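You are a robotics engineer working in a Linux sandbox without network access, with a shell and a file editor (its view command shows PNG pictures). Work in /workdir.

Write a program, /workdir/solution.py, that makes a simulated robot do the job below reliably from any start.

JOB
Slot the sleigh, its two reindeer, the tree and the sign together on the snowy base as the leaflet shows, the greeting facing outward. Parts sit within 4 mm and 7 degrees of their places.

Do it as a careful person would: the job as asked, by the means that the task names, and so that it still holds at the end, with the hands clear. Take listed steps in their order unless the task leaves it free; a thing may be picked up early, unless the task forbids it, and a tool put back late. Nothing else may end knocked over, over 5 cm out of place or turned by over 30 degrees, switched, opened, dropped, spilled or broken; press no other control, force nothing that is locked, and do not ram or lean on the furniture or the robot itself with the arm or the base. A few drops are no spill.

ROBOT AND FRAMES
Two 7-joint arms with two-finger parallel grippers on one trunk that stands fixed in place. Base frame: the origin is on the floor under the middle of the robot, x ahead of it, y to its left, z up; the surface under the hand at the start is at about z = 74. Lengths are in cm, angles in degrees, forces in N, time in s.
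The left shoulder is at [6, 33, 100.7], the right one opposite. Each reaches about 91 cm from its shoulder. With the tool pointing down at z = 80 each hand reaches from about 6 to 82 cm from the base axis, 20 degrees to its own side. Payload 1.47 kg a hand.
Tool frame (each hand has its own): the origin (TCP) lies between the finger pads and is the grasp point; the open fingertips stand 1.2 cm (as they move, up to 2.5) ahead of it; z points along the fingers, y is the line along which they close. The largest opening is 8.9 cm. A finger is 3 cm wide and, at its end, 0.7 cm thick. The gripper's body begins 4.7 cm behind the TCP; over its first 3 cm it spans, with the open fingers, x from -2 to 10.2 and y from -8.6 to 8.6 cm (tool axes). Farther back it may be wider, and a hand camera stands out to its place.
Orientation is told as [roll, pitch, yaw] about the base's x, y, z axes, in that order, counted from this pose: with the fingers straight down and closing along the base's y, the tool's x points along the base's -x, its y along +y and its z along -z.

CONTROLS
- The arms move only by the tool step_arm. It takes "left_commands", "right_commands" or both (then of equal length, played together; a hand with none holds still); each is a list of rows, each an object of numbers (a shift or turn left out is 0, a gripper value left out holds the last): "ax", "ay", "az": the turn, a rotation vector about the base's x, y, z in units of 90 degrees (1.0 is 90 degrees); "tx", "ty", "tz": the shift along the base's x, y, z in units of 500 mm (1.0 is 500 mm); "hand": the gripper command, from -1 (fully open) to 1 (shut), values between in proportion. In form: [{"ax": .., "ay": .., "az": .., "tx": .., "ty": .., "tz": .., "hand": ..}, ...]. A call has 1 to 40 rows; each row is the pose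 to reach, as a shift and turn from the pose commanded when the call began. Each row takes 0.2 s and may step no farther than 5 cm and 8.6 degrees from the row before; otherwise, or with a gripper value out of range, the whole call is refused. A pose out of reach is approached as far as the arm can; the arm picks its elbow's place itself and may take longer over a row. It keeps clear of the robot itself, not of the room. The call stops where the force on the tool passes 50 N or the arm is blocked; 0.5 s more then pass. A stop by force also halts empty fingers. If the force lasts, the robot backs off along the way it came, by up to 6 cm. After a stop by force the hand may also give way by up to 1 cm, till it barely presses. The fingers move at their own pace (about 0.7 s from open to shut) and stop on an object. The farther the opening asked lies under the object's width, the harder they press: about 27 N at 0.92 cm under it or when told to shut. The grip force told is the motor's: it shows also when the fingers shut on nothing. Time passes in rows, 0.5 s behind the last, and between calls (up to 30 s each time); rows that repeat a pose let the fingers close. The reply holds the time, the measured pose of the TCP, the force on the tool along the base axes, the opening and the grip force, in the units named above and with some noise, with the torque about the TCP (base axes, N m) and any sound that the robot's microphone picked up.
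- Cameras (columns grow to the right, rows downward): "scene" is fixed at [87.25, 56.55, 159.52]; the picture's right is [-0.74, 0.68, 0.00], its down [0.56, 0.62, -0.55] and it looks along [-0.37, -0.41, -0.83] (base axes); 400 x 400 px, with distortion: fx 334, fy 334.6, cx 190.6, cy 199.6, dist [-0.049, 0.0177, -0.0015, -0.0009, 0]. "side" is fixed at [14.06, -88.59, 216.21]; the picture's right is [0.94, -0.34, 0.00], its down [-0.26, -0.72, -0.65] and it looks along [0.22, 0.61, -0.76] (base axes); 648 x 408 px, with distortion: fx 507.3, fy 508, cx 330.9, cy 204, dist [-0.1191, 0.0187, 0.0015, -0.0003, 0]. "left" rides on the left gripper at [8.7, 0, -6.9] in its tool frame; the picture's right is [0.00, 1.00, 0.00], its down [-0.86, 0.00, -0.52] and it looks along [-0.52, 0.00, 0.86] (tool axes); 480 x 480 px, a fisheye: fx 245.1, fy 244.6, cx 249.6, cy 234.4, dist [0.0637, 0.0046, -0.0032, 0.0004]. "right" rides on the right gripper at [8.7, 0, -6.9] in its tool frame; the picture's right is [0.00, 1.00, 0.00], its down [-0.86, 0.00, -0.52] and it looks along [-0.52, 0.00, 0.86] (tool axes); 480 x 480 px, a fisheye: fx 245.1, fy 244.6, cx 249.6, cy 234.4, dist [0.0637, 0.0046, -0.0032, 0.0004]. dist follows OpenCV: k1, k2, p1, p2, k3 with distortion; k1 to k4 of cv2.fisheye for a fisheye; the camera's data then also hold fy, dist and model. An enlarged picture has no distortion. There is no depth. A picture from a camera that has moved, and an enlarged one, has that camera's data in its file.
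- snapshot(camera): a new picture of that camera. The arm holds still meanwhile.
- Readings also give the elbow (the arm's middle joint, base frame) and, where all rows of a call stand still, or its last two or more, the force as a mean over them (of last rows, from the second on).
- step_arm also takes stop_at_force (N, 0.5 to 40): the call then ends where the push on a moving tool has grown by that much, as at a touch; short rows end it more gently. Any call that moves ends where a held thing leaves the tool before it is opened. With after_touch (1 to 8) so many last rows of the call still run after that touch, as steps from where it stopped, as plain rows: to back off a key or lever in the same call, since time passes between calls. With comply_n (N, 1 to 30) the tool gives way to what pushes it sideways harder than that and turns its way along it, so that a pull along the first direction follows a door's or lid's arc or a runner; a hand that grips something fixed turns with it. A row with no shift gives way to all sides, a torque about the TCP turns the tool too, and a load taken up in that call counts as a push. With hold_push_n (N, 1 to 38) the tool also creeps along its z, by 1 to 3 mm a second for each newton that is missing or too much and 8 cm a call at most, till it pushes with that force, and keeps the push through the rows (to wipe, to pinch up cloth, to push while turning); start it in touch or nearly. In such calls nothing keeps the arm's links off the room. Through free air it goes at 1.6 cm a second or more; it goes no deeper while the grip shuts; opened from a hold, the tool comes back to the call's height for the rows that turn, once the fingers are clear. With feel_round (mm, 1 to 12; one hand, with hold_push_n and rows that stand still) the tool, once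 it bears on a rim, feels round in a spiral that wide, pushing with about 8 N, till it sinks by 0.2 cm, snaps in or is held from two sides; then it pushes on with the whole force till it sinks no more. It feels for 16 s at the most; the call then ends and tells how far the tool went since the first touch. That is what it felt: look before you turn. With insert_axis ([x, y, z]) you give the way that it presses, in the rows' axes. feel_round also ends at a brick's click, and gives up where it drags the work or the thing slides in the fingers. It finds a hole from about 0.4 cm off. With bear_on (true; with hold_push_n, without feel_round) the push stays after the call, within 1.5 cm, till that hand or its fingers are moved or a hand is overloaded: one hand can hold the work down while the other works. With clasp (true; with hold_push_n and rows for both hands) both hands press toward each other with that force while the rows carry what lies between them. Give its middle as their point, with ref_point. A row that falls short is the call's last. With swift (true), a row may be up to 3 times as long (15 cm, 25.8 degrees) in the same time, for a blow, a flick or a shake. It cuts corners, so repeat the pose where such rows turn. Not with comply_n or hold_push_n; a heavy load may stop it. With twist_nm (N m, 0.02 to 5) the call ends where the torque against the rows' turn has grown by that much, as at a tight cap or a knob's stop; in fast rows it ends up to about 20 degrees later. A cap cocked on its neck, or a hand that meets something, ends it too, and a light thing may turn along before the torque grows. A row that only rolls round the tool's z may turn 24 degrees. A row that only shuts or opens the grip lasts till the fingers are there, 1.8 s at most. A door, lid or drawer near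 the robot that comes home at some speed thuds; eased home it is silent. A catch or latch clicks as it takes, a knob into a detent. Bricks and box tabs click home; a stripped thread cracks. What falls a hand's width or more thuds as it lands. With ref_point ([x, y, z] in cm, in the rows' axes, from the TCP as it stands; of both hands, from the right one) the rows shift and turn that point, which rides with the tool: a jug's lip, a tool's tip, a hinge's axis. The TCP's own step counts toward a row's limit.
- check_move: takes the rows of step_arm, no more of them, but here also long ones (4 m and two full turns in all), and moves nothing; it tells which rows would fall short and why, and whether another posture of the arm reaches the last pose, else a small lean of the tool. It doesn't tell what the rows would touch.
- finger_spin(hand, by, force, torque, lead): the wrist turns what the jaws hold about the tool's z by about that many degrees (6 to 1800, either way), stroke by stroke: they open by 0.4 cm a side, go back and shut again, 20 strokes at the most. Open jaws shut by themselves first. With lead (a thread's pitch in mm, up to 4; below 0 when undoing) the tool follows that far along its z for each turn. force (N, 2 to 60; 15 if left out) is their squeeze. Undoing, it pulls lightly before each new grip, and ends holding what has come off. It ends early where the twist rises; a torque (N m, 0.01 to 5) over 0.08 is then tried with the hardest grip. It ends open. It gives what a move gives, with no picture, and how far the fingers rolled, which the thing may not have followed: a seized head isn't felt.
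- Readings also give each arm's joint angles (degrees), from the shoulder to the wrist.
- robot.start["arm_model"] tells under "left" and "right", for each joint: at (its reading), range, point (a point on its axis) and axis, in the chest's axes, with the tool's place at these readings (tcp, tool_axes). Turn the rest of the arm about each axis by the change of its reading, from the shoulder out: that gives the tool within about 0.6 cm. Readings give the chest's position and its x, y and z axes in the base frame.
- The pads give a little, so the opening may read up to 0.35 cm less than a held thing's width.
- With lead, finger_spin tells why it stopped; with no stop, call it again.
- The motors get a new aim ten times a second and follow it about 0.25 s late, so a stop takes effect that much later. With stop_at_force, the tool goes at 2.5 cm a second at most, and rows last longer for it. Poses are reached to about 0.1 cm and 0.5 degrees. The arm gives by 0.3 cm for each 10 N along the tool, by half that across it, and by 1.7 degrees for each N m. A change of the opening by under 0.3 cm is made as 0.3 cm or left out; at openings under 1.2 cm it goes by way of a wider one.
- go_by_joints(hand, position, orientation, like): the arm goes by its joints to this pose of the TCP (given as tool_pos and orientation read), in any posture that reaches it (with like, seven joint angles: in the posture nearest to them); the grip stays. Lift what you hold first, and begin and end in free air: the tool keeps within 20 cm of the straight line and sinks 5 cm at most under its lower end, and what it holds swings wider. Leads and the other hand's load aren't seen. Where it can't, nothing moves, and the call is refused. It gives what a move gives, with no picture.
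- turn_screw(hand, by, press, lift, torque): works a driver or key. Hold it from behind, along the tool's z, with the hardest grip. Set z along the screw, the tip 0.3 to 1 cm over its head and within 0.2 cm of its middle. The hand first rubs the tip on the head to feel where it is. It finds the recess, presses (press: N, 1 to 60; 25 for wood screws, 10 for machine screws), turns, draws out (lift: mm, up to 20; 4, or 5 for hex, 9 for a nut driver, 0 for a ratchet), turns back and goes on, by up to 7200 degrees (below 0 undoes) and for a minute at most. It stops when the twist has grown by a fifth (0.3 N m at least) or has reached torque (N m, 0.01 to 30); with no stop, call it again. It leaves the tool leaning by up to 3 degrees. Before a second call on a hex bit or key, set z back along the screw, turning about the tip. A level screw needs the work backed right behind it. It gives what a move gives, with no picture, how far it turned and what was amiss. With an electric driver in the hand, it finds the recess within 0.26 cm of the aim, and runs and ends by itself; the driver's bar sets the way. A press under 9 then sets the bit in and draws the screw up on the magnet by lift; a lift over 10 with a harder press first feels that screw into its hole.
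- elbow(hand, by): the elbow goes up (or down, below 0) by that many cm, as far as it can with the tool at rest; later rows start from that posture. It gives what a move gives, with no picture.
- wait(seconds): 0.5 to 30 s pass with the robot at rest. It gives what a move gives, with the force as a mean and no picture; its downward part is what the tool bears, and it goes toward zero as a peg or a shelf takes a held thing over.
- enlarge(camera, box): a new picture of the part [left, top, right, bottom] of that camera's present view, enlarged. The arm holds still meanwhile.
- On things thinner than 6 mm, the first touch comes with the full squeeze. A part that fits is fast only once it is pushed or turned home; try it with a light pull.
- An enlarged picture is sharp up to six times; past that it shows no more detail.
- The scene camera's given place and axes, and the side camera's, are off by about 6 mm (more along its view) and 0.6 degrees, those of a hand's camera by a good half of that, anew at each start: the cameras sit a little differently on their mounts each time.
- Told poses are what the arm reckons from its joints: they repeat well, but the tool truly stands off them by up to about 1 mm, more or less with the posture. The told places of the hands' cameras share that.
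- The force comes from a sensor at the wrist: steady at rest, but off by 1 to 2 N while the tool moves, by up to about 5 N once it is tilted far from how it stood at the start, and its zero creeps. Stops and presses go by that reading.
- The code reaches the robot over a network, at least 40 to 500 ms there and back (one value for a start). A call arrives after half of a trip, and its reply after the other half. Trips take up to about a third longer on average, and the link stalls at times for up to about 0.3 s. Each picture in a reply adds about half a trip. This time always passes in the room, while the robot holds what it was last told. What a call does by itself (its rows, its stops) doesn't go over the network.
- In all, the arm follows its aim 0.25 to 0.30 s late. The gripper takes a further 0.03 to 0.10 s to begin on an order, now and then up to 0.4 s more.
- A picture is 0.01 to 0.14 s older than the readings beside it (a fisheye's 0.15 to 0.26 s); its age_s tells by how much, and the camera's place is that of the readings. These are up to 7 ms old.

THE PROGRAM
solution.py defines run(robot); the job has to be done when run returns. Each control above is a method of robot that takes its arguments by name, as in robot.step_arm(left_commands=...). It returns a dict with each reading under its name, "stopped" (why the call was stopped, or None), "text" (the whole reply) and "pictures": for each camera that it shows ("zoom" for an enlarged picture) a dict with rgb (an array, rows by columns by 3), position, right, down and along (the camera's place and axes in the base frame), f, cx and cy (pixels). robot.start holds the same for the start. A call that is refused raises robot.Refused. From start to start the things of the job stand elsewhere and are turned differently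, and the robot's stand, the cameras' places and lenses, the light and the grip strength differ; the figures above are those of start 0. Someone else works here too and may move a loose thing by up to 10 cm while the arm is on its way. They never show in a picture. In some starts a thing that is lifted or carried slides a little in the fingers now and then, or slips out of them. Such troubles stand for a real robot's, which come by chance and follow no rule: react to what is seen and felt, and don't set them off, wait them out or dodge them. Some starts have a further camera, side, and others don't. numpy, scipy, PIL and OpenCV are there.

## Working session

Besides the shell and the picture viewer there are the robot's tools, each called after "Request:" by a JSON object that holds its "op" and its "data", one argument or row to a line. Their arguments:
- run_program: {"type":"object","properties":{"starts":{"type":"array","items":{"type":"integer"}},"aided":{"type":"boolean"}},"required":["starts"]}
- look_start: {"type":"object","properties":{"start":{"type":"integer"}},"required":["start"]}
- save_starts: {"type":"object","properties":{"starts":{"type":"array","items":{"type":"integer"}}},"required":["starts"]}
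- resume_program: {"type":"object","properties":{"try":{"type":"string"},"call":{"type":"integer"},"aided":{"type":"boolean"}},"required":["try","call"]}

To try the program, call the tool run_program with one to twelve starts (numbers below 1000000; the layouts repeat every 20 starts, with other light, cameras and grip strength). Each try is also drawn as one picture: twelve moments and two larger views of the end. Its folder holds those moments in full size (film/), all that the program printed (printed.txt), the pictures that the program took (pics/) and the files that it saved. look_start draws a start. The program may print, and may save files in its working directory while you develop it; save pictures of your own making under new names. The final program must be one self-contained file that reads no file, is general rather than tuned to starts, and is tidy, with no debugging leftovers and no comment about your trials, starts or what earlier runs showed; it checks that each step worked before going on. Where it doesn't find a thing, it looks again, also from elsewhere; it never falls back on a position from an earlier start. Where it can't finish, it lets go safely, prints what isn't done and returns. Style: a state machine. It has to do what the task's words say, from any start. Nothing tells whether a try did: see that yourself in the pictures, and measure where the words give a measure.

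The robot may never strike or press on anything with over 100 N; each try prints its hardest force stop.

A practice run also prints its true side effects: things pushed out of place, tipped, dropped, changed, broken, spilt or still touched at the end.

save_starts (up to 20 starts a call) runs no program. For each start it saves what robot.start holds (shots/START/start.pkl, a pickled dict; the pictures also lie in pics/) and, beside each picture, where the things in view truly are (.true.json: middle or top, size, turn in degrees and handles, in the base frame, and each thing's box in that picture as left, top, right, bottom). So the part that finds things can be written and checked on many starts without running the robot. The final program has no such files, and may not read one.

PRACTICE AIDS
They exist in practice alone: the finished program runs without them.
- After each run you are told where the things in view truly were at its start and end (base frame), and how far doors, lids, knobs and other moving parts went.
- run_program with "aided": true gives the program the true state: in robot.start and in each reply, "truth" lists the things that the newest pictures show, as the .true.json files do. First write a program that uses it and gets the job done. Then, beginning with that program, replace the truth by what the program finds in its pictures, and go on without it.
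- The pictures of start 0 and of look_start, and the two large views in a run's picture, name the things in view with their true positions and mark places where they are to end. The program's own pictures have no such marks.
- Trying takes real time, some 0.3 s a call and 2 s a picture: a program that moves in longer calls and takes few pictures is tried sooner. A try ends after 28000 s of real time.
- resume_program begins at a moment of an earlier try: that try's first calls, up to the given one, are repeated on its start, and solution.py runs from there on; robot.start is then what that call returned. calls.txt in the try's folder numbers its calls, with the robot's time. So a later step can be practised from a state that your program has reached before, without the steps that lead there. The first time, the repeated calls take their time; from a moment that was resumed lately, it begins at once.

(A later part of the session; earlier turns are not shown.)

```bash
cd /workdir; grep -n "" runs/036_start428/log.txt | cut -c1-220 | sed -n 1,140p
```

```text
1:   0.0 STRETCH None #0
2:   5.0    left go_by_joints  [ 33.95  49.98 101.01] tilt 0 j [-28 -30  -3 138  -1  72  60] r58 w 8.88 F [-0.3  0.   0.1]  
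3:   9.8    right go_by_joints  [ 33.98 -50.05 101.03] tilt 0 j [-28 -29  -2 137  -1  72  60] r58 w 8.88 F [0.1 0.  0. ]  
4:   9.8 CHOOSE None #2
5:   9.8 SURVEY None #2
6:  12.3    left 9  [ 52.05  40.01 106.04] tilt 0 j [-20  -3  11 104   0  78  81] r81 w 8.88 F [-0.2  0.   0.3]  
7:  14.8    right 9  [ 52.04 -39.93 106.01] tilt 0 j [-20  -3  12 105   0  78  81] r81 w 8.88 F [0.2 0.1 0. ]  
8:  14.8    fit search [2] base x [ 0.12 -0.3  -1.43] sp [0.04 0.03 0.15] share 0.80 534 sup [0.73 0.79 0.82]
9:  14.8    fit search [2] base x [ 0.26  0.45 -1.42] sp [0.04 0.03 0.17] share 0.37 549 sup [0.15 0.54 0.69]
10:  14.8    fit search [2] base x [ 0.12 -0.33 -1.41] sp [0.05 0.03 0.18] share 0.42 501 sup [0.18 0.59 0.58]
11:  14.8    fit search [2] base x [ 0.34 -0.5  -1.52] sp [0.05 0.04 0.19] share 0.45 485 sup [0.23 0.63 0.56]
12:  14.8    fit search [1] left rack x [0.46 0.11 0.56] sp [0.02 0.01 0.08] share 0.93 951 sup [0.92 0.94 0.95]
13:  14.8    fit search [1] left rack x [-0.46 -0.04  0.45] sp [0.04 0.01 0.13] share 0.39 797 sup [0.29 0.38 0.45]
14:  14.8    fit search [2] left rack x [-0.46  0.02 -0.13] sp [0.06 0.02 0.18] share 0.29 750 sup [0.14 0.3  0.19]
15:  14.8    fit search [2] left rack x [-0.07 -0.07 -0.49] sp [0.05 0.02 0.14] share 0.32 701 sup [0.16 0.34 0.25]
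16:  14.8    fit search [1] left rack x [0.21 0.19 0.44] sp [0.03 0.01 0.11] share 0.47 897 sup [0.39 0.46 0.52]
17:  14.8    fit search [1] left rack x [-0.2  -0.14  0.27] sp [0.04 0.02 0.15] share 0.35 673 sup [0.42 0.29 0.35]
18:  14.8    fit search [1] left rack x [0.34 1.02 0.26] sp [0.03 0.02 0.13] share 0.41 952 sup [0.33 0.46 0.37]
19:  14.8    fit search [1] left rack x [-0.43 -0.98  0.41] sp [0.04 0.02 0.15] share 0.33 892 sup [0.25 0.34 0.32]
20:  14.8    fit search [1] right rack x [0.33 0.06 0.85] sp [0.04 0.02 0.14] share 0.31 860 sup [0.18 0.35 0.3 ]
21:  14.8    fit search [1] right rack x [-0.51 -0.03  0.58] sp [0.03 0.02 0.14] share 0.43 727 sup [0.28 0.5  0.47]
22:  14.8    fit search [2] right rack x [-0.24  0.08 -0.54] sp [0.02 0.01 0.09] share 0.82 642 sup [0.91 0.8  0.89]
23:  14.8    fit search [2] right rack x [0.37 0.02 0.13] sp [0.05 0.01 0.17] share 0.38 630 sup [0.17 0.45 0.26]
24:  14.8    fit search [1] right rack x [0.16 0.2  0.6 ] sp [0.03 0.02 0.13] share 0.35 832 sup [0.27 0.37 0.32]
25:  14.8    fit search [1] right rack x [-0.17 -0.08  0.79] sp [0.04 0.02 0.18] share 0.30 683 sup [0.3  0.31 0.29]
26:  14.8    fit search [1] right rack x [ 0.15 -0.06  0.25] sp [0.03 0.02 0.19] share 0.24 847 sup [0.2  0.26 0.2 ]
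27:  14.8    fit search [1] right rack x [-0.42 -1.02  0.37] sp [0.03 0.02 0.15] share 0.33 812 sup [0.2  0.4  0.36]
28:  14.8    cpu 7 s
29:  14.8 slabs [array([ 52.21,  -1.93,  75.6 , 163.57]), array([ 65.08,  31.53,  75.3 , -92.44]), array([ 52.05, -34.51,  75.3 , -84.54])] 19.75
30:  14.8 CHOOSE None #6
31:  14.8 CALIBRATE None #6
32:  24.8    left 9  [ 34.    49.99 100.93] tilt 0 j [-29 -29  -2 137  -1  72  60] r58 w 8.88 F [ 0.1 -0.1  0.2]  
33:  28.9    right 17  [54.48 -1.21 89.1 ] tilt 0 j [  9  28  29  96 -16  60 126] r116 w 8.88 F [ 0.1  0.3 -0.2]  
34:  28.9    fit calibrate [3] base x [-0.47  1.    0.59 -0.5   0.23 -0.29] sp [0.01 0.   0.01 0.12 0.06 0.03] share 0.99 530 sup [1.   0.98 1.   1.   1.   0.99]
35:  32.8    right 14  [49.89 -7.42 91.7 ] tilt 22 j [ -7  -2  37 136   2  23  58] r59 w 8.88 F [-0.1  0.3  0.2]  
36:  32.8    fit calibrate [4] base x [ 0.37  0.06  0.66 -0.21 -0.32  0.23] sp [0.01 0.01 0.01 0.11 0.08 0.04] share 1.00 593 sup [1. 1. 1. 1. 1. 1.]
37:  36.8    right 15  [53.22 -4.35 89.67] tilt 0 j [ -4  25  41 103 -19  59  13] r0 w 8.88 F [-0.1  0.1 -0.1]  
38:  36.8    fit calibrate [5] base x [-0.   -0.    0.61 -0.47 -0.63 -0.22] sp [0.01 0.   0.01 0.13 0.06 0.03] share 1.00 560 sup [1. 1. 1. 1. 1. 1.]
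39:  40.8    right 15  [48.86 -6.2  91.67] tilt 22 j [-22  -3  54 136   4  24 -62] r-58 w 8.88 F [-0.2  0.4 -0.1]  
40:  40.8    fit calibrate [6] base x [ 0.15  0.4   0.48  0.25 -0.07 -0.13] sp [0.01 0.01 0.01 0.2  0.08 0.03] share 1.00 512 sup [1. 1. 1. 1. 1. 1.]
41:  44.7    right 14  [55.38 -4.77 89.67] tilt 0 j [-12  33  52  98 -28  64 -98] r-116 w 8.88 F [0.2 0.2 0. ]  
42:  44.7    fit calibrate [7] base x [-0.32 -0.11  0.59  0.24  0.54  0.08] sp [0.01 0.01 0.01 0.16 0.08 0.03] share 1.00 474 sup [1. 1. 1. 1. 1. 1.]
43:  44.7    fit calibrate [3, 4, 5, 6, 7] base x [-0.03  0.01  0.02  0.04  0.06  0.05 -0.01 -0.    0.   -0.  ] sp [0.01 0.01 0.01 0.02 0.03 0.05 0.   0.   0.   0.05] share 1.00 2703 sup [0.99 0.99 1.   1.   0.99 0.97 1.
44:  44.7 mounts [array([0., 0., 0., 0., 0., 0.]), array([ 0.04, -0.19,  0.52,  0.47,  0.39,  0.19])]
45:  44.7 slabs [array([ 52.19,  -3.1 ,  75.61, 163.31]), array([ 65.08,  31.53,  75.3 , -92.44]), array([ 52.05, -34.51,  75.3 , -84.54])] 19.75
46:  44.7 CHOOSE None #17
47:  44.7 CALIBRATE None #17
48:  51.5    right 28  [ 41.34 -34.43  97.24] tilt 0 j [-44 -29  37 138  19  67 -10] r6 w 8.88 F [ 0.  -0.1 -0.2]  
49:  55.2    right 15  [ 33.97 -49.94 100.95] tilt 0 j [-71 -36  32 137  18  75  41] r59 w 8.88 F [ 0.1 -0.1  0. ]  
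50:  60.3    left 22  [54.3  -5.13 89.11] tilt 0 j [ 12  37  35  84 -22  66 129] r116 w 8.88 F [ 0.1 -0.1 -0.2]  
51:  60.3    fit calibrate [8] base x [ 0.12 -0.06 -0.02 -0.48 -0.07 -0.06] sp [0.01 0.   0.01 0.14 0.07 0.03] share 1.00 480 sup [1. 1. 1. 1. 1. 1.]
52:  64.2    left 14  [50.08  0.45 91.72] tilt 21 j [-17  10  54 127 -17  26  71] r59 w 8.88 F [ 0.  -0.4  0. ]  
53:  64.2    fit calibrate [9] base x [-0.05 -0.13 -0.04 -0.59 -0.16 -0.01] sp [0.01 0.01 0.01 0.14 0.08 0.03] share 0.99 563 sup [0.98 1.   0.98 0.97 0.96 0.98]
54:  68.2    left 15  [53.5  -2.75 89.71] tilt 0 j [ -3  39  53  90 -33  67  20] r0 w 8.88 F [ 0.1 -0.2  0.2]  
55:  68.2    fit calibrate [10] base x [-0.14 -0.09 -0.07 -0.31  0.03  0.05] sp [0.02 0.01 0.02 0.16 0.07 0.03] share 1.00 574 sup [0.91 1.   0.98 0.97 0.97 0.99]
56:  72.2    left 15  [49.46 -0.41 91.7 ] tilt 21 j [-37  27  79 124 -47  36 -27] r-59 w 8.88 F [ 0.1 -0.1  0. ]  
57:  72.2    fit calibrate [11] base x [-0.1   0.09  0.03  0.14  0.25  0.05] sp [0.01 0.01 0.02 0.17 0.09 0.04] share 1.00 535 sup [1.   1.   1.   1.   1.   0.99]
58:  76.1    left 14  [56.09 -2.99 89.68] tilt 0 j [ -8  53  68  82 -49  77 -90] r-116 w 8.88 F [0.1 0.1 0. ]  
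59:  76.1    fit calibrate [12] base x [ 0.02  0.15 -0.07  0.16  0.24  0.  ] sp [0.01 0.01 0.01 0.13 0.09 0.04] share 0.99 491 sup [1.   0.97 1.   1.   1.   0.96]
60:  76.1    fit calibrate [8, 9, 10, 11, 12] base x [ 0.   -0.02 -0.   -0.02 -0.01  0.05  0.   -0.    0.   -0.05] sp [0.01 0.01 0.01 0.02 0.04 0.06 0.   0.   0.   0.06] share 0.99 2646 sup [0.98 0.99 0.94 0.98 0.98 0.98
61:  76.1 mounts [array([ 0.1 , -0.02, -0.05,  0.01,  0.08,  0.19]), array([ 0.04, -0.19,  0.52,  0.47,  0.39,  0.19])]
62:  76.1 slabs [array([ 52.25,  -3.  ,  75.6 , 163.18]), array([ 65.08,  31.53,  75.3 , -92.44]), array([ 52.05, -34.51,  75.3 , -84.54])] 19.75
63:  76.1 CHOOSE None #29
64:  76.1 APPROACH ('wall', 0) #29
65:  78.4    left 2  [56.08 -2.98 90.13] tilt 0 j [ -8  53  68  82 -49  78 -91] r-116 w 8.88 F [-0.1 -0.2 -0.4]  
66:  84.5    left 27  [63.46 20.24 90.15] tilt 0 j [-22  33  43  92 -24  64  35] r19 w 1.29 F [-0.2  0.  -0.1]  
67:  88.2    left 15  [67.23 31.96 90.09] tilt 0 j [-18  33  26  85 -15  65  97] r88 w 1.29 F [-0.1 -0.2  0. ]  
68:  90.8    right 9  [ 45.81 -28.94 103.82] tilt 33 j [-63 -30  41 131  53  83  72] r86 w 8.88 F [-0.2  0.2  0.3]  
69:  90.8    fit refit [13] left rack x [0.09 0.21 0.   0.08 0.07 0.  ] sp [0.01 0.   0.01 0.05 0.07 0.03] share 0.94 874 sup [0.85 0.96 0.96 0.95 0.88 0.92]
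70:  90.8    fit approach [13] wall x [0.01 0.  ] sp [0.01 0.  ] share 0.94 842 sup [0.9  0.96]
71:  90.8 GRIP ('wall', 0) #34
72:  92.9    left 5  [71.94 31.7  89.17] tilt 0 j [-15  45  25  68 -18  71  98] r88 w 1.29 F [0.1 0.  0. ]  
73:  98.6    left 25 {'stop_at_force': 5} [71.94 31.65 80.87] tilt 0 j [-14  50  23  73 -20  61  99] r88 w 1.29 F [ 0.   0.  -0.2]  
74:  99.6    left 1  [71.94 31.65 80.87] tilt 0 j [-14  50  23  73 -20  61  99] r88 w 0.27 F [ 0.  -0.1  0. ]  
75: 101.3    left 5  [71.94 31.67 82.49] tilt 0 j [-14  49  23  72 -19  63  98] r88 w 0.27 F [-0.1 -0.3 -0.3]  
76: 101.3 CARRY ('wall', 0) #38
77: 107.2    left 26  [54.13 -6.17 93.2 ] tilt 0 j [  6  41  48  78 -30  74  39] r22 w 0.27 F [-0.2  0.1  0. ]  
78: 107.2    fit refit [14] base x [-0.03 -0.03 -0.05 -0.08 -0.08  0.01] sp [0.01 0.01 0.02 0.16 0.08 0.04] share 1.00 429 sup [1. 1. 1. 1. 1. 1.]
79: 107.2    fit side_view [15] base x [-0.07  0.01  0.2   0.08 -0.07  0.18] sp [0.07 0.05 0.02 0.05 0.08 0.03] share 1.00 580 sup [1. 1. 1. 1. 1. 1.]
80: 107.2    fit fit_slip [15] wall x [-0.01  0.04  0.11] sp [0.   0.   0.03] share 0.97 1123 sup [0.98 0.97 0.97]
81: 107.2 AIM ('wall', 0) #41
82: 110.6    left 9  [54.18 -6.13 82.12] tilt 0 j [  6  47  44  86 -36  61  43] r22 w 0.27 F [-0.1 -0.1  0. ] err [-0.2 -0.3 19. ] [-0.   0.1  0.2] 
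83: 110.6    fit refit [16] base x [ 0.06 -0.   -0.01 -0.1  -0.14  0.04] sp [0.02 0.01 0.01 0.13 0.06 0.05] share 0.99 234 sup [0.99 0.98 0.99 1.   0.97 0.96]
84: 110.6    fit side_view [17] base x [-0.02  0.01  0.19  0.12 -0.06  0.18] sp [0.08 0.06 0.03 0.07 0.09 0.03] share 1.00 280 sup [0.98 1.   1.   1.   0.98 1.  ]
85: 110.6    fit fit_slip [17] wall x [-0.1   0.06  0.21] sp [0.   0.   0.03] share 0.99 1024 sup [0.99 0.99 0.99]
86: 110.6    fit aim [16] wall x [ 0.   -0.06  0.03] sp [0.01 0.05 0.05] share 0.93 76 sup [0.99 1.   1.  ]
87: 110.6 INSERT ('wall', 0) #44
88: 114.6    left 13 {'stop_at_force': 6} [54.17 -6.17 80.31] tilt 0 j [  7  49  44  87 -37  59  43] r22 w 0.27 F [-1.6 -1.5 -0.2] err [0.  0.3 1.1] [ 0.1 -0.   0. ] 
89: 114.6 GAUGE ('wall', 0) #45
90: 114.6    fit side_view [18] base x [-0.03  0.02  0.16  0.12 -0.03  0.19] sp [0.09 0.06 0.03 0.07 0.09 0.04] share 1.00 254 sup [0.98 1.   1.   1.   0.99 0.99]
91: 114.6    fit fit_slip [18] wall x [0.   0.04 0.14] sp [0.   0.   0.04] share 0.99 952 sup [0.99 0.98 0.98]
92: 114.6 RELEASE ('wall', 0) #46
93: 116.1    left 1  [54.18 -6.16 80.31] tilt 0 j [  7  49  44  87 -37  59  43] r22 w 1.29 F [-0.3 -0.1  0. ]  
94: 119.0    left 11  [56.14  0.53 90.13] tilt 0 j [ -5  38  50  89 -31  67  34] r15 w 1.29 F [ 0.  -0.2  0.3]  
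95: 119.0 CHECK ('wall', 0) #48
96: 119.0    fit refit [19] base x [-0.05  0.1   0.03 -0.19  0.03 -0.09] sp [0.01 0.01 0.01 0.06 0.04 0.03] share 0.96 1408 sup [0.96 0.97 0.98 0.98 0.99 0.99]
97: 119.0    fit side_view [20] base x [-0.06 -0.02  0.11  0.12 -0.11  0.28] sp [0.04 0.03 0.02 0.04 0.05 0.02] share 0.99 1411 sup [0.99 0.99 0.99 0.99 0.99 0.99]
98: 119.0    fit sits_right [19, 20] wall x [-0.    0.   -0.   -0.03  0.11 -0.03] sp [0.   0.   0.   0.06 0.03 0.03] share 0.97 2067 sup [0.98 0.96 0.99 0.96 0.98 0.97]
99: 119.0    fit knocked_off [19, 20] base x [ 0. -0.] sp [0. 0.] share 0.97 2815 sup [0.98 0.97]
100: 119.0 CHOOSE ('wall', 0) #50
101: 119.0 DRAW_BASE ('wall', 1) #50
102: 129.2    left 20  [ 34.01  49.98 101.03] tilt 0 j [-57 -32  21 137  12  74  48] r58 w 1.29 F [ 0.1 -0.1  0.1]  
103: 133.7    right 19  [50.53 -9.8  90.68] tilt 0 j [-89 -25 110 114  28  60  25] r44 w 1.29 F [ 0.   0.  -0.2]  
104: 133.7    fit refit [21] base x [ 0.05  0.02  0.06 -0.08 -0.02  0.19] sp [0.01 0.   0.01 0.03 0.04 0.03] share 0.99 1323 sup [0.99 0.99 1.   1.   1.   0.99]
105: 136.3    right 7  [51.76 -5.54 85.51] tilt 0 j [-97 -35 120 109  36  58  24] r47 w 1.29 F [-0.1  0.  -0.1]  
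106: 140.6    right 18 {'stop_at_force': 5} [51.77 -5.55 80.37] tilt 0 j [-100  -40  124  110   42   52   20] r47 w 1.29 F [ 0.1 -0.1 -0.1]  
107: 141.7    right 1  [51.77 -5.57 80.36] tilt 0 j [-100  -40  124  110   42   52   20] r47 w 0.27 F [-0.2 -0.5 -0.2]  
108: 145.7    right 17 {'stop_at_force': 20} [46.3  -2.75 80.68] tilt 0 j [-89 -35 122 118  40  48  27] r54 w 0.33 F [ 5.2 -3.   5.1]  
109: 148.7    left 11  [ 46.4   21.41 103.78] tilt 33 j [-43 -17  36 123  44  80  70] r79 w 8.85 F [0.2 0.3 0.2]  
110: 148.7    fit refit [22] base x [-0.93  0.03 -0.02 -0.23 -0.18 -0.56] sp [0.02 0.01 0.01 0.12 0.06 0.05] share 0.98 234 sup [1.   0.97 0.99 1.   0.99 0.97]
111: 148.7 slabs [array([ 47.71,  -0.57,  75.6 , 162.27]), array([ 65.29,  31.44,  75.3 , -92.43]), array([ 52.05, -34.51,  75.3 , -84.54])] 19.75
112: 148.7 GAUGE ('wall', 0) #59
113: 148.7    fit side_view [23] base x [-0.13 -0.06 -0.01 -0.14  0.1  -0.28] sp [0.06 0.06 0.03 0.08 0.07 0.05] share 0.97 385 sup [1.   0.97 0.99 0.97 1.   0.99]
114: 148.7    fit fit_slip [23] wall x [ 0.24 -0.53  8.2 ] sp [0.   0.   0.04] share 0.97 977 sup [0.96 0.98 0.98]
115: 148.7 LIFT ('wall', 0) #60
116: 151.2    right 6  [45.86 -2.55 82.6 ] tilt 0 j [-86 -33 119 118  37  51  28] r54 w 0.27 F [-0.1  0.2 -0.3]  
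117: 151.2 CARRY ('wall', 0) #61
118: 153.9    right 10  [47.  -2.9 93.2] tilt 8 j [-90 -27 114 104  32  74  31] r49 w 0.27 F [ 0.1  0.1 -0.1]  
119: 153.9    fit refit [24] base x [ 0.74  0.06 -0.03  0.04  0.07 -0.3 ] sp [0.07 0.1  0.06 0.19 0.17 0.34] share 1.00 106 sup [1. 1. 1. 1. 1. 1.]
120: 153.9    fit refit [24] base x [ 0.74  0.06 -0.02  0.04  0.07 -0.3 ] sp [0.07 0.1  0.06 0.19 0.17 0.34] share 1.00 106 sup [1. 1. 1. 1. 1. 1.]
121: 153.9    fit refit [24] base x [ 0.74  0.06 -0.03  0.04  0.07 -0.3 ] sp [0.07 0.1  0.06 0.19 0.17 0.34] share 1.00 106 sup [1. 1. 1. 1. 1. 1.]
122: 153.9    fit refit [24] base x [ 0.74  0.06 -0.02  0.04  0.07 -0.3 ] sp [0.07 0.1  0.06 0.19 0.17 0.34] share 1.00 106 sup [1. 1. 1. 1. 1. 1.]
123: 156.0    right 4  [46.98 -2.94 96.98] tilt 8 j [-89 -25 111 100  29  79  32] r50 w 0.27 F [ 0.2  0.  -0.4]  
124: 156.0    fit search [25] base x [ 0.13 -0.11 -0.16] sp [0.02 0.01 0.06] share 0.77 571 sup [0.65 0.77 0.69]
125: 156.0    fit search [25] base x [-0.27  0.08 -0.13] sp [0.04 0.01 0.07] share 0.46 575 sup [0.25 0.52 0.58]
126: 156.0    fit search [25] base x [ 0.33 -0.07 -0.13] sp [0.03 0.01 0.07] share 0.45 547 sup [0.23 0.51 0.71]
127: 156.0    fit search [25] base x [-0.09 -0.04 -0.12] sp [0.04 0.01 0.1 ] share 0.36 506 sup [0.09 0.49 0.6 ]
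128: 156.0 CARRY ('wall', 0) #65
129: 158.5    right 4  [46.43 -2.8  92.94] tilt 7 j [-89 -26 113 106  31  73  32] r50 w 0.27 F [ 0.  -0.1 -0.2]  
130: 158.5    fit refit [26] base x [ 0.18  0.08 -0.04  0.03  0.12 -0.1 ] sp [0.08 0.13 0.06 0.2  0.17 0.43] share 1.00 86 sup [1. 1. 1. 1. 1. 1.]
131: 158.5    fit refit [26] base x [ 0.18  0.08 -0.04  0.03  0.12 -0.1 ] sp [0.08 0.13 0.06 0.2  0.17 0.43] share 1.00 86 sup [1. 1. 1. 1. 1. 1.]
132: 158.5    fit refit [26] base x [ 0.18  0.08 -0.04  0.03  0.12 -0.1 ] sp [0.08 0.13 0.06 0.2  0.17 0.43] share 1.00 86 sup [1. 1. 1. 1. 1. 1.]
133: 158.5    fit refit [26] base x [ 0.18  0.08 -0.04  0.03  0.12 -0.1 ] sp [0.08 0.13 0.06 0.2  0.17 0.43] share 1.00 86 sup [1. 1. 1. 1. 1. 1.]
134: 160.7    right 4  [46.39 -2.88 96.98] tilt 8 j [-87 -24 110 102  28  78  34] r51 w 0.27 F [ 0.   0.1 -0.2]  
135: 160.7    fit search [27] base x [ 0.11 -0.11  0.02] sp [0.02 0.01 0.06] share 0.76 564 sup [0.63 0.78 0.73]
136: 160.7    fit search [27] base x [-0.24  0.08  0.03] sp [0.04 0.01 0.07] share 0.45 563 sup [0.23 0.51 0.57]
137: 160.7    fit search [27] base x [ 0.39 -0.06  0.04] sp [0.03 0.01 0.07] share 0.45 545 sup [0.25 0.51 0.7 ]
138: 160.7    fit search [27] base x [ 0.37 -0.12  0.03] sp [0.04 0.01 0.09] share 0.37 546 sup [0.09 0.51 0.57]
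139: 160.7 CARRY ('wall', 0) #69
140: 163.3    right 4  [46.48 -2.79 92.95] tilt 7 j [-89 -26 114 106  31  72  32] r50 w 0.27 F [ 0.  -0.2 -0.2]  
```

View /workdir/runs/036_start428/film.png

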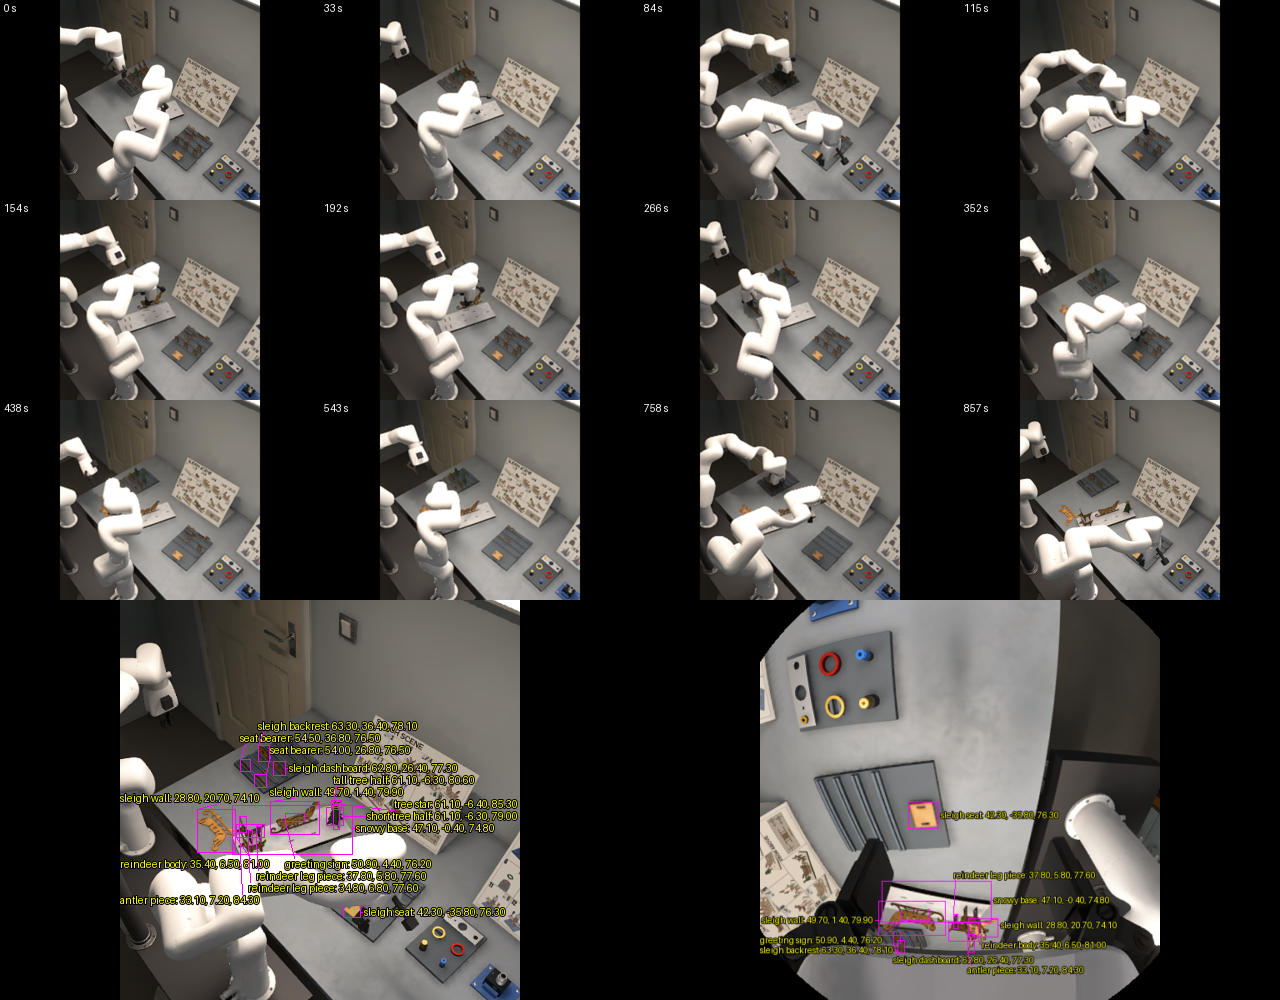

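```bash
cd /workdir; wc -l src/*; grep -n "def " src/f_job.py src/e_find.py | cut -c1-150
```

```text
   437 src/a_model.py
   483 src/b_vision.py
   354 src/c_arm.py
   478 src/d_plan.py
   275 src/e_find.py
   629 src/f_job.py
  2656 total
src/f_job.py:7:def descent(T, height, aside=(0, 0), fade=1., gentle=()):
src/f_job.py:20:def beside(arm, T, distance):
src/f_job.py:25:def backed_off(T, distance):
src/f_job.py:29:def lower_onto(arm, T, top):
src/f_job.py:46:def touch_down(arm, T):
src/f_job.py:51:def withdraw(arm, opening):
src/f_job.py:61:def set_free(arm):
src/f_job.py:67:def closes_on(arm, width):
src/f_job.py:73:def take_hold(rig, arm, slab, grasp):
src/f_job.py:88:def drag(arm, slab, target):
src/f_job.py:101:def shift_rack(rig, rack, distance):
src/f_job.py:114:    def __init__(self, robot):
src/f_job.py:123:    def run(self):
src/f_job.py:140:    def arm(self):
src/f_job.py:144:    def holder(self):
src/f_job.py:148:    def seated(self):
src/f_job.py:152:    def tries(self, state):
src/f_job.py:155:    def places(self):
src/f_job.py:161:    def base_is_far(self):
src/f_job.py:174:    def rack_excess(self):
src/f_job.py:182:    def redo(self, parts):
src/f_job.py:186:    def post_watcher(self, swing=0):
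src/f_job.py:192:    def stretch(self):
src/f_job.py:198:    def choose(self):
src/f_job.py:220:    def survey(self):
src/f_job.py:234:    def calibrate(self):
src/f_job.py:243:    def draw_base(self):
src/f_job.py:258:    def draw_rack(self):
src/f_job.py:266:    def approach(self):
src/f_job.py:284:    def grip(self):
src/f_job.py:310:    def carry(self):
src/f_job.py:333:    def read(self):
src/f_job.py:350:    def aim(self):
src/f_job.py:377:    def insert(self):
src/f_job.py:384:    def gauge(self):
src/f_job.py:395:    def feel(self):
src/f_job.py:407:    def lift(self):
src/f_job.py:414:    def release(self):
src/f_job.py:421:    def check(self):
src/f_job.py:433:    def meet(self):
src/f_job.py:448:    def hand_over(self):
src/f_job.py:475:    def back_away(self):
src/f_job.py:484:    def recover(self):
src/f_job.py:493:    def seek(self):
src/f_job.py:515:    def tow(self):
src/f_job.py:537:    def make_room(self):
src/f_job.py:546:    def uncover(self):
src/f_job.py:552:    def postpone(self):
src/f_job.py:561:    def put_down(self):
src/f_job.py:575:    def give_up(self):
src/f_job.py:588:    def inspect(self):
src/f_job.py:607:    def restore(self):
src/f_job.py:615:    def finish(self):
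src/f_job.py:628:def run(robot):
src/e_find.py:6:def aimed_at(target, yaw, distance, tilt=(0, 0)):
src/e_find.py:13:def hover_over(arm, target, roll, distance, lean=0, opening=None):
src/e_find.py:21:def refit(rig, slab, views, focus):
src/e_find.py:38:def search(rig, slab, views, near_to=None):
src/e_find.py:54:def find_again(rig, arm, slab):
src/e_find.py:67:def sight(rig, arm, slab, focus):
src/e_find.py:73:def calibrate(rig, arm):
src/e_find.py:93:    def placer():
src/e_find.py:96:        def place(x):
src/e_find.py:101:    def misfit(x):
src/e_find.py:118:def watch(watcher, target, across):
src/e_find.py:137:def side_view(rig, watcher, focus, size=150):
src/e_find.py:142:    def place(x):
src/e_find.py:149:def fit_slip(rig, arm, view):
src/e_find.py:164:def fit_load(rig, arm, views):
src/e_find.py:176:def sits_right(rig, part, views, if_hidden=False):
src/e_find.py:190:def knocked_off(rig, views, but=()):
src/e_find.py:198:def greeting_side(rig, view, sign):
src/e_find.py:215:def settle(rig, part):
src/e_find.py:224:def guesses(rig, part, silhouettes, spot):
src/e_find.py:235:def locate(rig, part, views, spot):
src/e_find.py:262:def look_round(rig, spot):
```

```bash
cd /workdir; grep -n "" runs/036_start428/log.txt | cut -c1-200 | grep -v "fit search" | sed -n 215,300p
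```

```text
299: 231.5    right 4  [46.54 -2.72 97.02] tilt 8 j [-88 -24 112 101  28  78  34] r50 w 0.27 F [ 0.2 -0.1 -0.3]  
304: 231.5 CARRY ('wall', 0) #129
305: 234.2    right 4  [46.46 -2.75 92.97] tilt 8 j [-89 -26 113 105  32  73  31] r50 w 0.27 F [-0.1  0.  -0.1]  
306: 234.2    fit refit [58] base x [ 0.25  0.1  -0.03  0.02  0.11 -0.16] sp [0.08 0.13 0.06 0.2  0.17 0.42] share 1.00 86 sup [1. 1. 1. 1. 1. 1.]
307: 234.2    fit refit [58] base x [ 0.25  0.1  -0.03  0.02  0.11 -0.16] sp [0.08 0.13 0.06 0.2  0.17 0.42] share 1.00 86 sup [1. 1. 1. 1. 1. 1.]
308: 234.2    fit refit [58] base x [ 0.25  0.1  -0.03  0.02  0.11 -0.16] sp [0.08 0.13 0.06 0.2  0.17 0.42] share 1.00 86 sup [1. 1. 1. 1. 1. 1.]
309: 234.2    fit refit [58] base x [ 0.25  0.1  -0.03  0.02  0.11 -0.16] sp [0.08 0.13 0.06 0.2  0.17 0.42] share 1.00 86 sup [1. 1. 1. 1. 1. 1.]
310: 236.2    right 4  [46.48 -2.78 96.97] tilt 8 j [-88 -23 112 101  28  78  34] r50 w 0.27 F [-0.2  0.  -0.3]  
315: 236.2 CARRY ('wall', 0) #133
316: 238.9    right 4  [46.46 -2.77 93.03] tilt 8 j [-89 -26 114 105  31  73  32] r50 w 0.27 F [-0.1 -0.1 -0.3]  
317: 238.9    fit refit [60] base x [ 0.25  0.09 -0.03  0.03  0.12 -0.17] sp [0.07 0.12 0.06 0.2  0.17 0.4 ] share 1.00 90 sup [1. 1. 1. 1. 1. 1.]
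318: 238.9    fit refit [60] base x [ 0.25  0.09 -0.03  0.03  0.12 -0.17] sp [0.07 0.12 0.06 0.2  0.17 0.4 ] share 1.00 90 sup [1. 1. 1. 1. 1. 1.]
319: 238.9    fit refit [60] base x [ 0.25  0.09 -0.03  0.03  0.12 -0.17] sp [0.07 0.12 0.06 0.2  0.17 0.4 ] share 1.00 90 sup [1. 1. 1. 1. 1. 1.]
320: 238.9    fit refit [60] base x [ 0.25  0.09 -0.03  0.03  0.12 -0.17] sp [0.07 0.12 0.06 0.2  0.17 0.4 ] share 1.00 90 sup [1. 1. 1. 1. 1. 1.]
321: 241.0    right 4  [46.42 -2.72 97.04] tilt 8 j [-88 -24 111 101  29  78  34] r50 w 0.27 F [ 0.   0.2 -0.5]  
326: 241.0 GIVE_UP ('wall', 0) #137
327: 241.0 RECOVER ('wall', 0) #137
328: 243.0    left 1  [ 46.37  21.49 103.81] tilt 33 j [-43 -17  36 123  44  80  70] r79 w 8.85 F [0.2 0.  0.2]  
329: 245.1    left 7  [ 39.42  21.48 106.86] tilt 33 j [-42 -33  29 130  47  92  68] r81 w 8.85 F [0.3 0.2 0. ]  
330: 246.6    left 4  [ 39.41  21.54 112.86] tilt 33 j [-41 -31  26 121  45  99  73] r87 w 8.85 F [-0.4 -0.2  0.2]  
331: 248.3    left go_by_joints  [ 33.97  50.07 112.87] tilt 0 j [-25 -28  -4 116  -2  91  61] r58 w 8.85 F [-0.1  0.2  0.1]  
332: 249.6    right 3  [ 46.46  -2.78 100.99] tilt 8 j [-88 -22 110  96  26  83  36] r51 w 0.27 F [-0.1  0.1 -0.1]  
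333: 252.7    right go_by_joints  [ 34.01 -50.02 101.02] tilt 0 j [-29 -29  -2 137  -1  72  60] r58 w 0.27 F [ 0.2  0.  -0.3]  
334: 252.7 PUT_DOWN ('wall', 0) #143
335: 255.2    left 9  [ 34.    49.95 100.99] tilt 0 j [-26 -30  -4 137  -2  72  61] r58 w 8.85 F [0.2 0.  0.3]  
336: 261.7    right 29  [34.72 23.48 83.08] tilt 0 j [ 30  51  48  81 -39  66 174] r153 w 0.27 F [-0.2  0.2 -0.3]  
337: 265.0    right 15 {'stop_at_force': 3} [34.74 23.5  79.55] tilt 0 j [ 31  53  46  82 -41  62 175] r152 w 0.27 F [-0.1  0.3  0.5]  ['stopped in row 13 (right hand): FORCE; the commanded pose now l
338: 266.0    right 1  [34.74 23.5  79.55] tilt 0 j [ 31  53  46  82 -41  62 175] r152 w 1.29 F [ 0.   0.  -0.1]  
339: 269.1    right 12  [27.77 23.46 90.37] tilt 0 j [ 35  37  46  87 -28  68 175] r158 w 1.29 F [-0.1  0.1  0. ]  
340: 269.1 CHOOSE ('wall', 0) #148
341: 269.1 APPROACH ('wall', 1) #148
342: 272.9    left 15  [71.76 31.58 90.33] tilt 0 j [-5 42  9 68 -6 71 92] r88 w 1.32 F [-0.1  0.3  0.1]  
343: 273.9    right 2  [27.74 23.52 90.46] tilt 0 j [ 35  38  46  86 -28  68 175] r158 w 1.29 F [0.1 0.1 0. ]  
344: 277.8    right 16  [ 38.39 -19.79 103.46] tilt 33 j [ 10 -44  -1 152  32  54 114] r109 w 8.88 F [-0.5  0.6  0.4]  
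345: 277.8    fit refit [62] left rack x [-0.01 -0.02  0.02  0.06  0.17 -0.02] sp [0.01 0.   0.01 0.06 0.08 0.04] share 0.90 697 sup [0.85 0.92 0.94 0.87 0.83 0.85]
346: 277.8    fit approach [62] wall x [0.02 0.01] sp [0.01 0.  ] share 0.95 832 sup [0.96 0.96]
347: 277.8 GRIP ('wall', 1) #152
348: 279.9    left 5  [76.3  31.41 89.08] tilt 1 j [-2 56  8 46 -7 78 91] r88 w 1.32 F [-0.1  0.   0.1]  
349: 285.5    left 25 {'stop_at_force': 5} [76.27 31.43 80.9 ] tilt 0 j [-2 60  7 52 -7 68 92] r88 w 1.32 F [-0.2  0.3  0. ]  
350: 286.6    left 1  [76.29 31.41 80.94] tilt 0 j [-2 60  7 51 -7 69 92] r88 w 0.27 F [-0.3  0.1  0.8]  
351: 288.3    left 5  [76.29 31.43 82.42] tilt 0 j [-2 59  7 50 -7 71 92] r88 w 0.27 F [ 0.1  0.  -0.1]  
352: 288.3 CARRY ('wall', 1) #156
353: 309.5    left 26 {'stop_at_force': 10} [50.47  1.22 93.41] tilt 0 j [  4  19  35 102 -12  62  26] r17 w 0.27 F [-0.1 -0.1  0. ]  
354: 309.5    fit refit [63] base x [-0.08 -0.03 -0.05 -0.18 -0.08 -0.05] sp [0.01 0.01 0.02 0.16 0.09 0.04] share 1.00 435 sup [0.98 0.99 0.99 0.97 0.99 0.97]
355: 309.5    fit side_view [64] base x [-0.04 -0.04  0.12  0.01 -0.1   0.21] sp [0.08 0.06 0.03 0.07 0.09 0.04] share 1.00 419 sup [1. 1. 1. 1. 1. 1.]
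356: 309.5    fit fit_slip [64] wall x [0.01 0.01 0.12] sp [0.   0.   0.03] share 0.96 1116 sup [0.97 0.96 0.97]
357: 309.5 AIM ('wall', 1) #159
358: 312.8    left 9  [50.5   1.16 82.13] tilt 0 j [  6  29  33 109 -21  48  32] r17 w 0.27 F [0. 0. 0.] err [-0.1  0.8 18.6] [0.1 0.  0.1] 
359: 312.8    fit refit [65] base x [ 0.06  0.05  0.09 -0.17  0.01  0.02] sp [0.02 0.   0.01 0.12 0.06 0.05] share 0.99 231 sup [1.   0.99 0.99 1.   1.   0.99]
360: 312.8    fit side_view [66] base x [ 0.01  0.05  0.07  0.06 -0.1   0.2 ] sp [0.08 0.06 0.03 0.07 0.09 0.04] share 1.00 281 sup [1. 1. 1. 1. 1. 1.]
361: 312.8    fit fit_slip [66] wall x [-0.06 -0.02  0.1 ] sp [0.   0.   0.03] share 0.99 1022 sup [0.99 0.98 0.99]
362: 312.8    fit aim [65] wall x [ 0.01 -0.07  0.08] sp [0.01 0.07 0.05] share 0.97 66 sup [1. 1. 1.]
363: 312.8 INSERT ('wall', 1) #162
364: 316.0    left 12 {'stop_at_force': 6} [50.51  1.17 81.08] tilt 0 j [  6  30  32 109 -21  47  32] r17 w 0.27 F [0.  0.2 0.2] err [-0.3  0.2  7.3] [ 0.  -0.   0.1] ['stopped in row 9 (left hand): F
365: 316.0 GAUGE ('wall', 1) #163
366: 316.0    fit side_view [67] base x [ 0.    0.03  0.06  0.03 -0.1   0.22] sp [0.07 0.06 0.03 0.07 0.09 0.04] share 1.00 256 sup [0.99 1.   1.   1.   0.99 0.99]
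367: 316.0    fit fit_slip [67] wall x [ 0.01 -0.02  0.06] sp [0.   0.   0.03] share 0.97 973 sup [0.97 0.97 0.97]
368: 316.0 FEEL ('wall', 1) #164
369: 319.4    left 2 {'feel_round': 3} [50.42  1.24 80.3 ] tilt 0 j [  7  30  31 110 -22  45  33] r17 w 0.27 F [0.2 0.2 2.1] err [ 0.4 -0.3 -0.5] [-0.1  0.3  0.1] ['the left tool went since the first 
370: 319.4 INSERT ('wall', 1) #165
371: 320.8    left 4 {'stop_at_force': 6} [50.42  1.24 80.39] tilt 0 j [  7  30  32 110 -22  45  32] r17 w 0.27 F [ 0.4  0.1 -0.2] err [-0.7  0.1  0.4] [-0.1  0.3  0.1] 
372: 320.8 GAUGE ('wall', 1) #166
373: 320.8    fit side_view [68] base x [ 0.04  0.04  0.08  0.04 -0.03  0.24] sp [0.08 0.06 0.03 0.07 0.09 0.04] share 1.00 244 sup [1. 1. 1. 1. 1. 1.]
374: 320.8    fit fit_slip [68] wall x [-0.1  -0.05 -0.22] sp [0.   0.   0.04] share 0.99 928 sup [0.99 0.99 0.98]
375: 320.8 RELEASE ('wall', 1) #167
376: 322.3    left 1  [50.43  1.23 80.39] tilt 0 j [  7  31  31 109 -22  46  32] r17 w 1.29 F [0.1 0.1 0.2]  
377: 325.2    left 11  [52.57  7.96 90.31] tilt 0 j [ -2  17  33 109 -12  57  19] r10 w 1.29 F [0.3 0.1 0. ]  
378: 325.2 CHECK ('wall', 1) #169
379: 325.2    fit refit [69] base x [-0.09 -0.   -0.04 -0.35  0.1  -0.  ] sp [0.01 0.01 0.02 0.04 0.04 0.03] share 0.95 1432 sup [0.95 0.95 0.96 0.97 0.98 0.97]
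380: 325.2    fit side_view [70] base x [-0.12  0.09  0.08  0.1   0.03  0.28] sp [0.05 0.04 0.02 0.05 0.07 0.03] share 1.00 1362 sup [1. 1. 1. 1. 1. 1.]
381: 325.2    fit sits_right [69, 70] wall x [ 0.01  0.   -0.01 -0.34  0.07 -0.05] sp [0.   0.   0.   0.06 0.03 0.03] share 0.96 2081 sup [0.98 0.96 0.99 0.95 0.98 0.97]
382: 325.2    fit knocked_off [69, 70] base x [-0.   -0.01] sp [0. 0.] share 0.96 2793 sup [0.96 0.93]
383: 325.2 CHOOSE ('wall', 1) #171
384: 325.2 APPROACH ('leg', 7) #171
385: 332.8    right 27  [ 43.11 -25.96  94.01] tilt 8 j [ 36 -23 -28 143  -4  51 -27] r-37 w 1.29 F [-0.5  0.   0. ]  
386: 335.7    right 11  [ 44.74 -28.21  90.8 ] tilt 0 j [ 46 -14 -38 139 -11  53 -80] r-88 w 1.29 F [-0.3 -0.1  0. ]  
387: 336.8    left 2  [52.55  7.96 91.1 ] tilt 0 j [ -2  17  34 108 -11  58  18] r10 w 1.29 F [0.2 0.  0.1]  
388: 342.9    left 27  [ 29.2   27.56 102.34] tilt 35 j [-29 -55   4 154  38  90 106] r105 w 8.88 F [ 0.1 -0.1  0.1]  
389: 344.2    left 3  [ 27.97  28.62 102.88] tilt 38 j [-32 -56   2 154  37  94 111] r108 w 8.88 F [ 0.1 -0.1  0. ]  
390: 344.2    fit refit [71] right rack x [ 0.35 -0.53  0.05 -0.02 -0.06  0.19] sp [0.01 0.01 0.02 0.06 0.08 0.04] share 0.99 833 sup [0.98 0.99 0.98 0.99 0.98 0.98]
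391: 344.2    fit approach [71] leg x [0. 0.] sp [0.02 0.01] share 0.98 192 sup [0.97 0.99]
392: 344.2 GRIP ('leg', 7) #177
393: 346.7    right 7  [ 48.67 -28.19  84.38] tilt 0 j [ 46   4 -40 136   4  41 -92] r-89 w 1.29 F [-0.2  0.1 -0.1]  
394: 350.1    right 14 {'stop_at_force': 5} [ 48.69 -28.15  80.44] tilt 0 j [ 48  11 -41 137  13  35 -98] r-88 w 1.29 F [ 0.   0.1 -0.1]  
395: 351.6    right 1  [ 48.69 -28.15  80.43] tilt 0 j [ 48  11 -41 137  13  35 -98] r-88 w 0.27 F [-0.3  0.  -0.1]  
396: 353.3    right 5  [ 48.67 -28.14  81.99] tilt 0 j [ 48   9 -42 136  10  38 -96] r-89 w 0.27 F [-0.4  0.  -0.3]  
```

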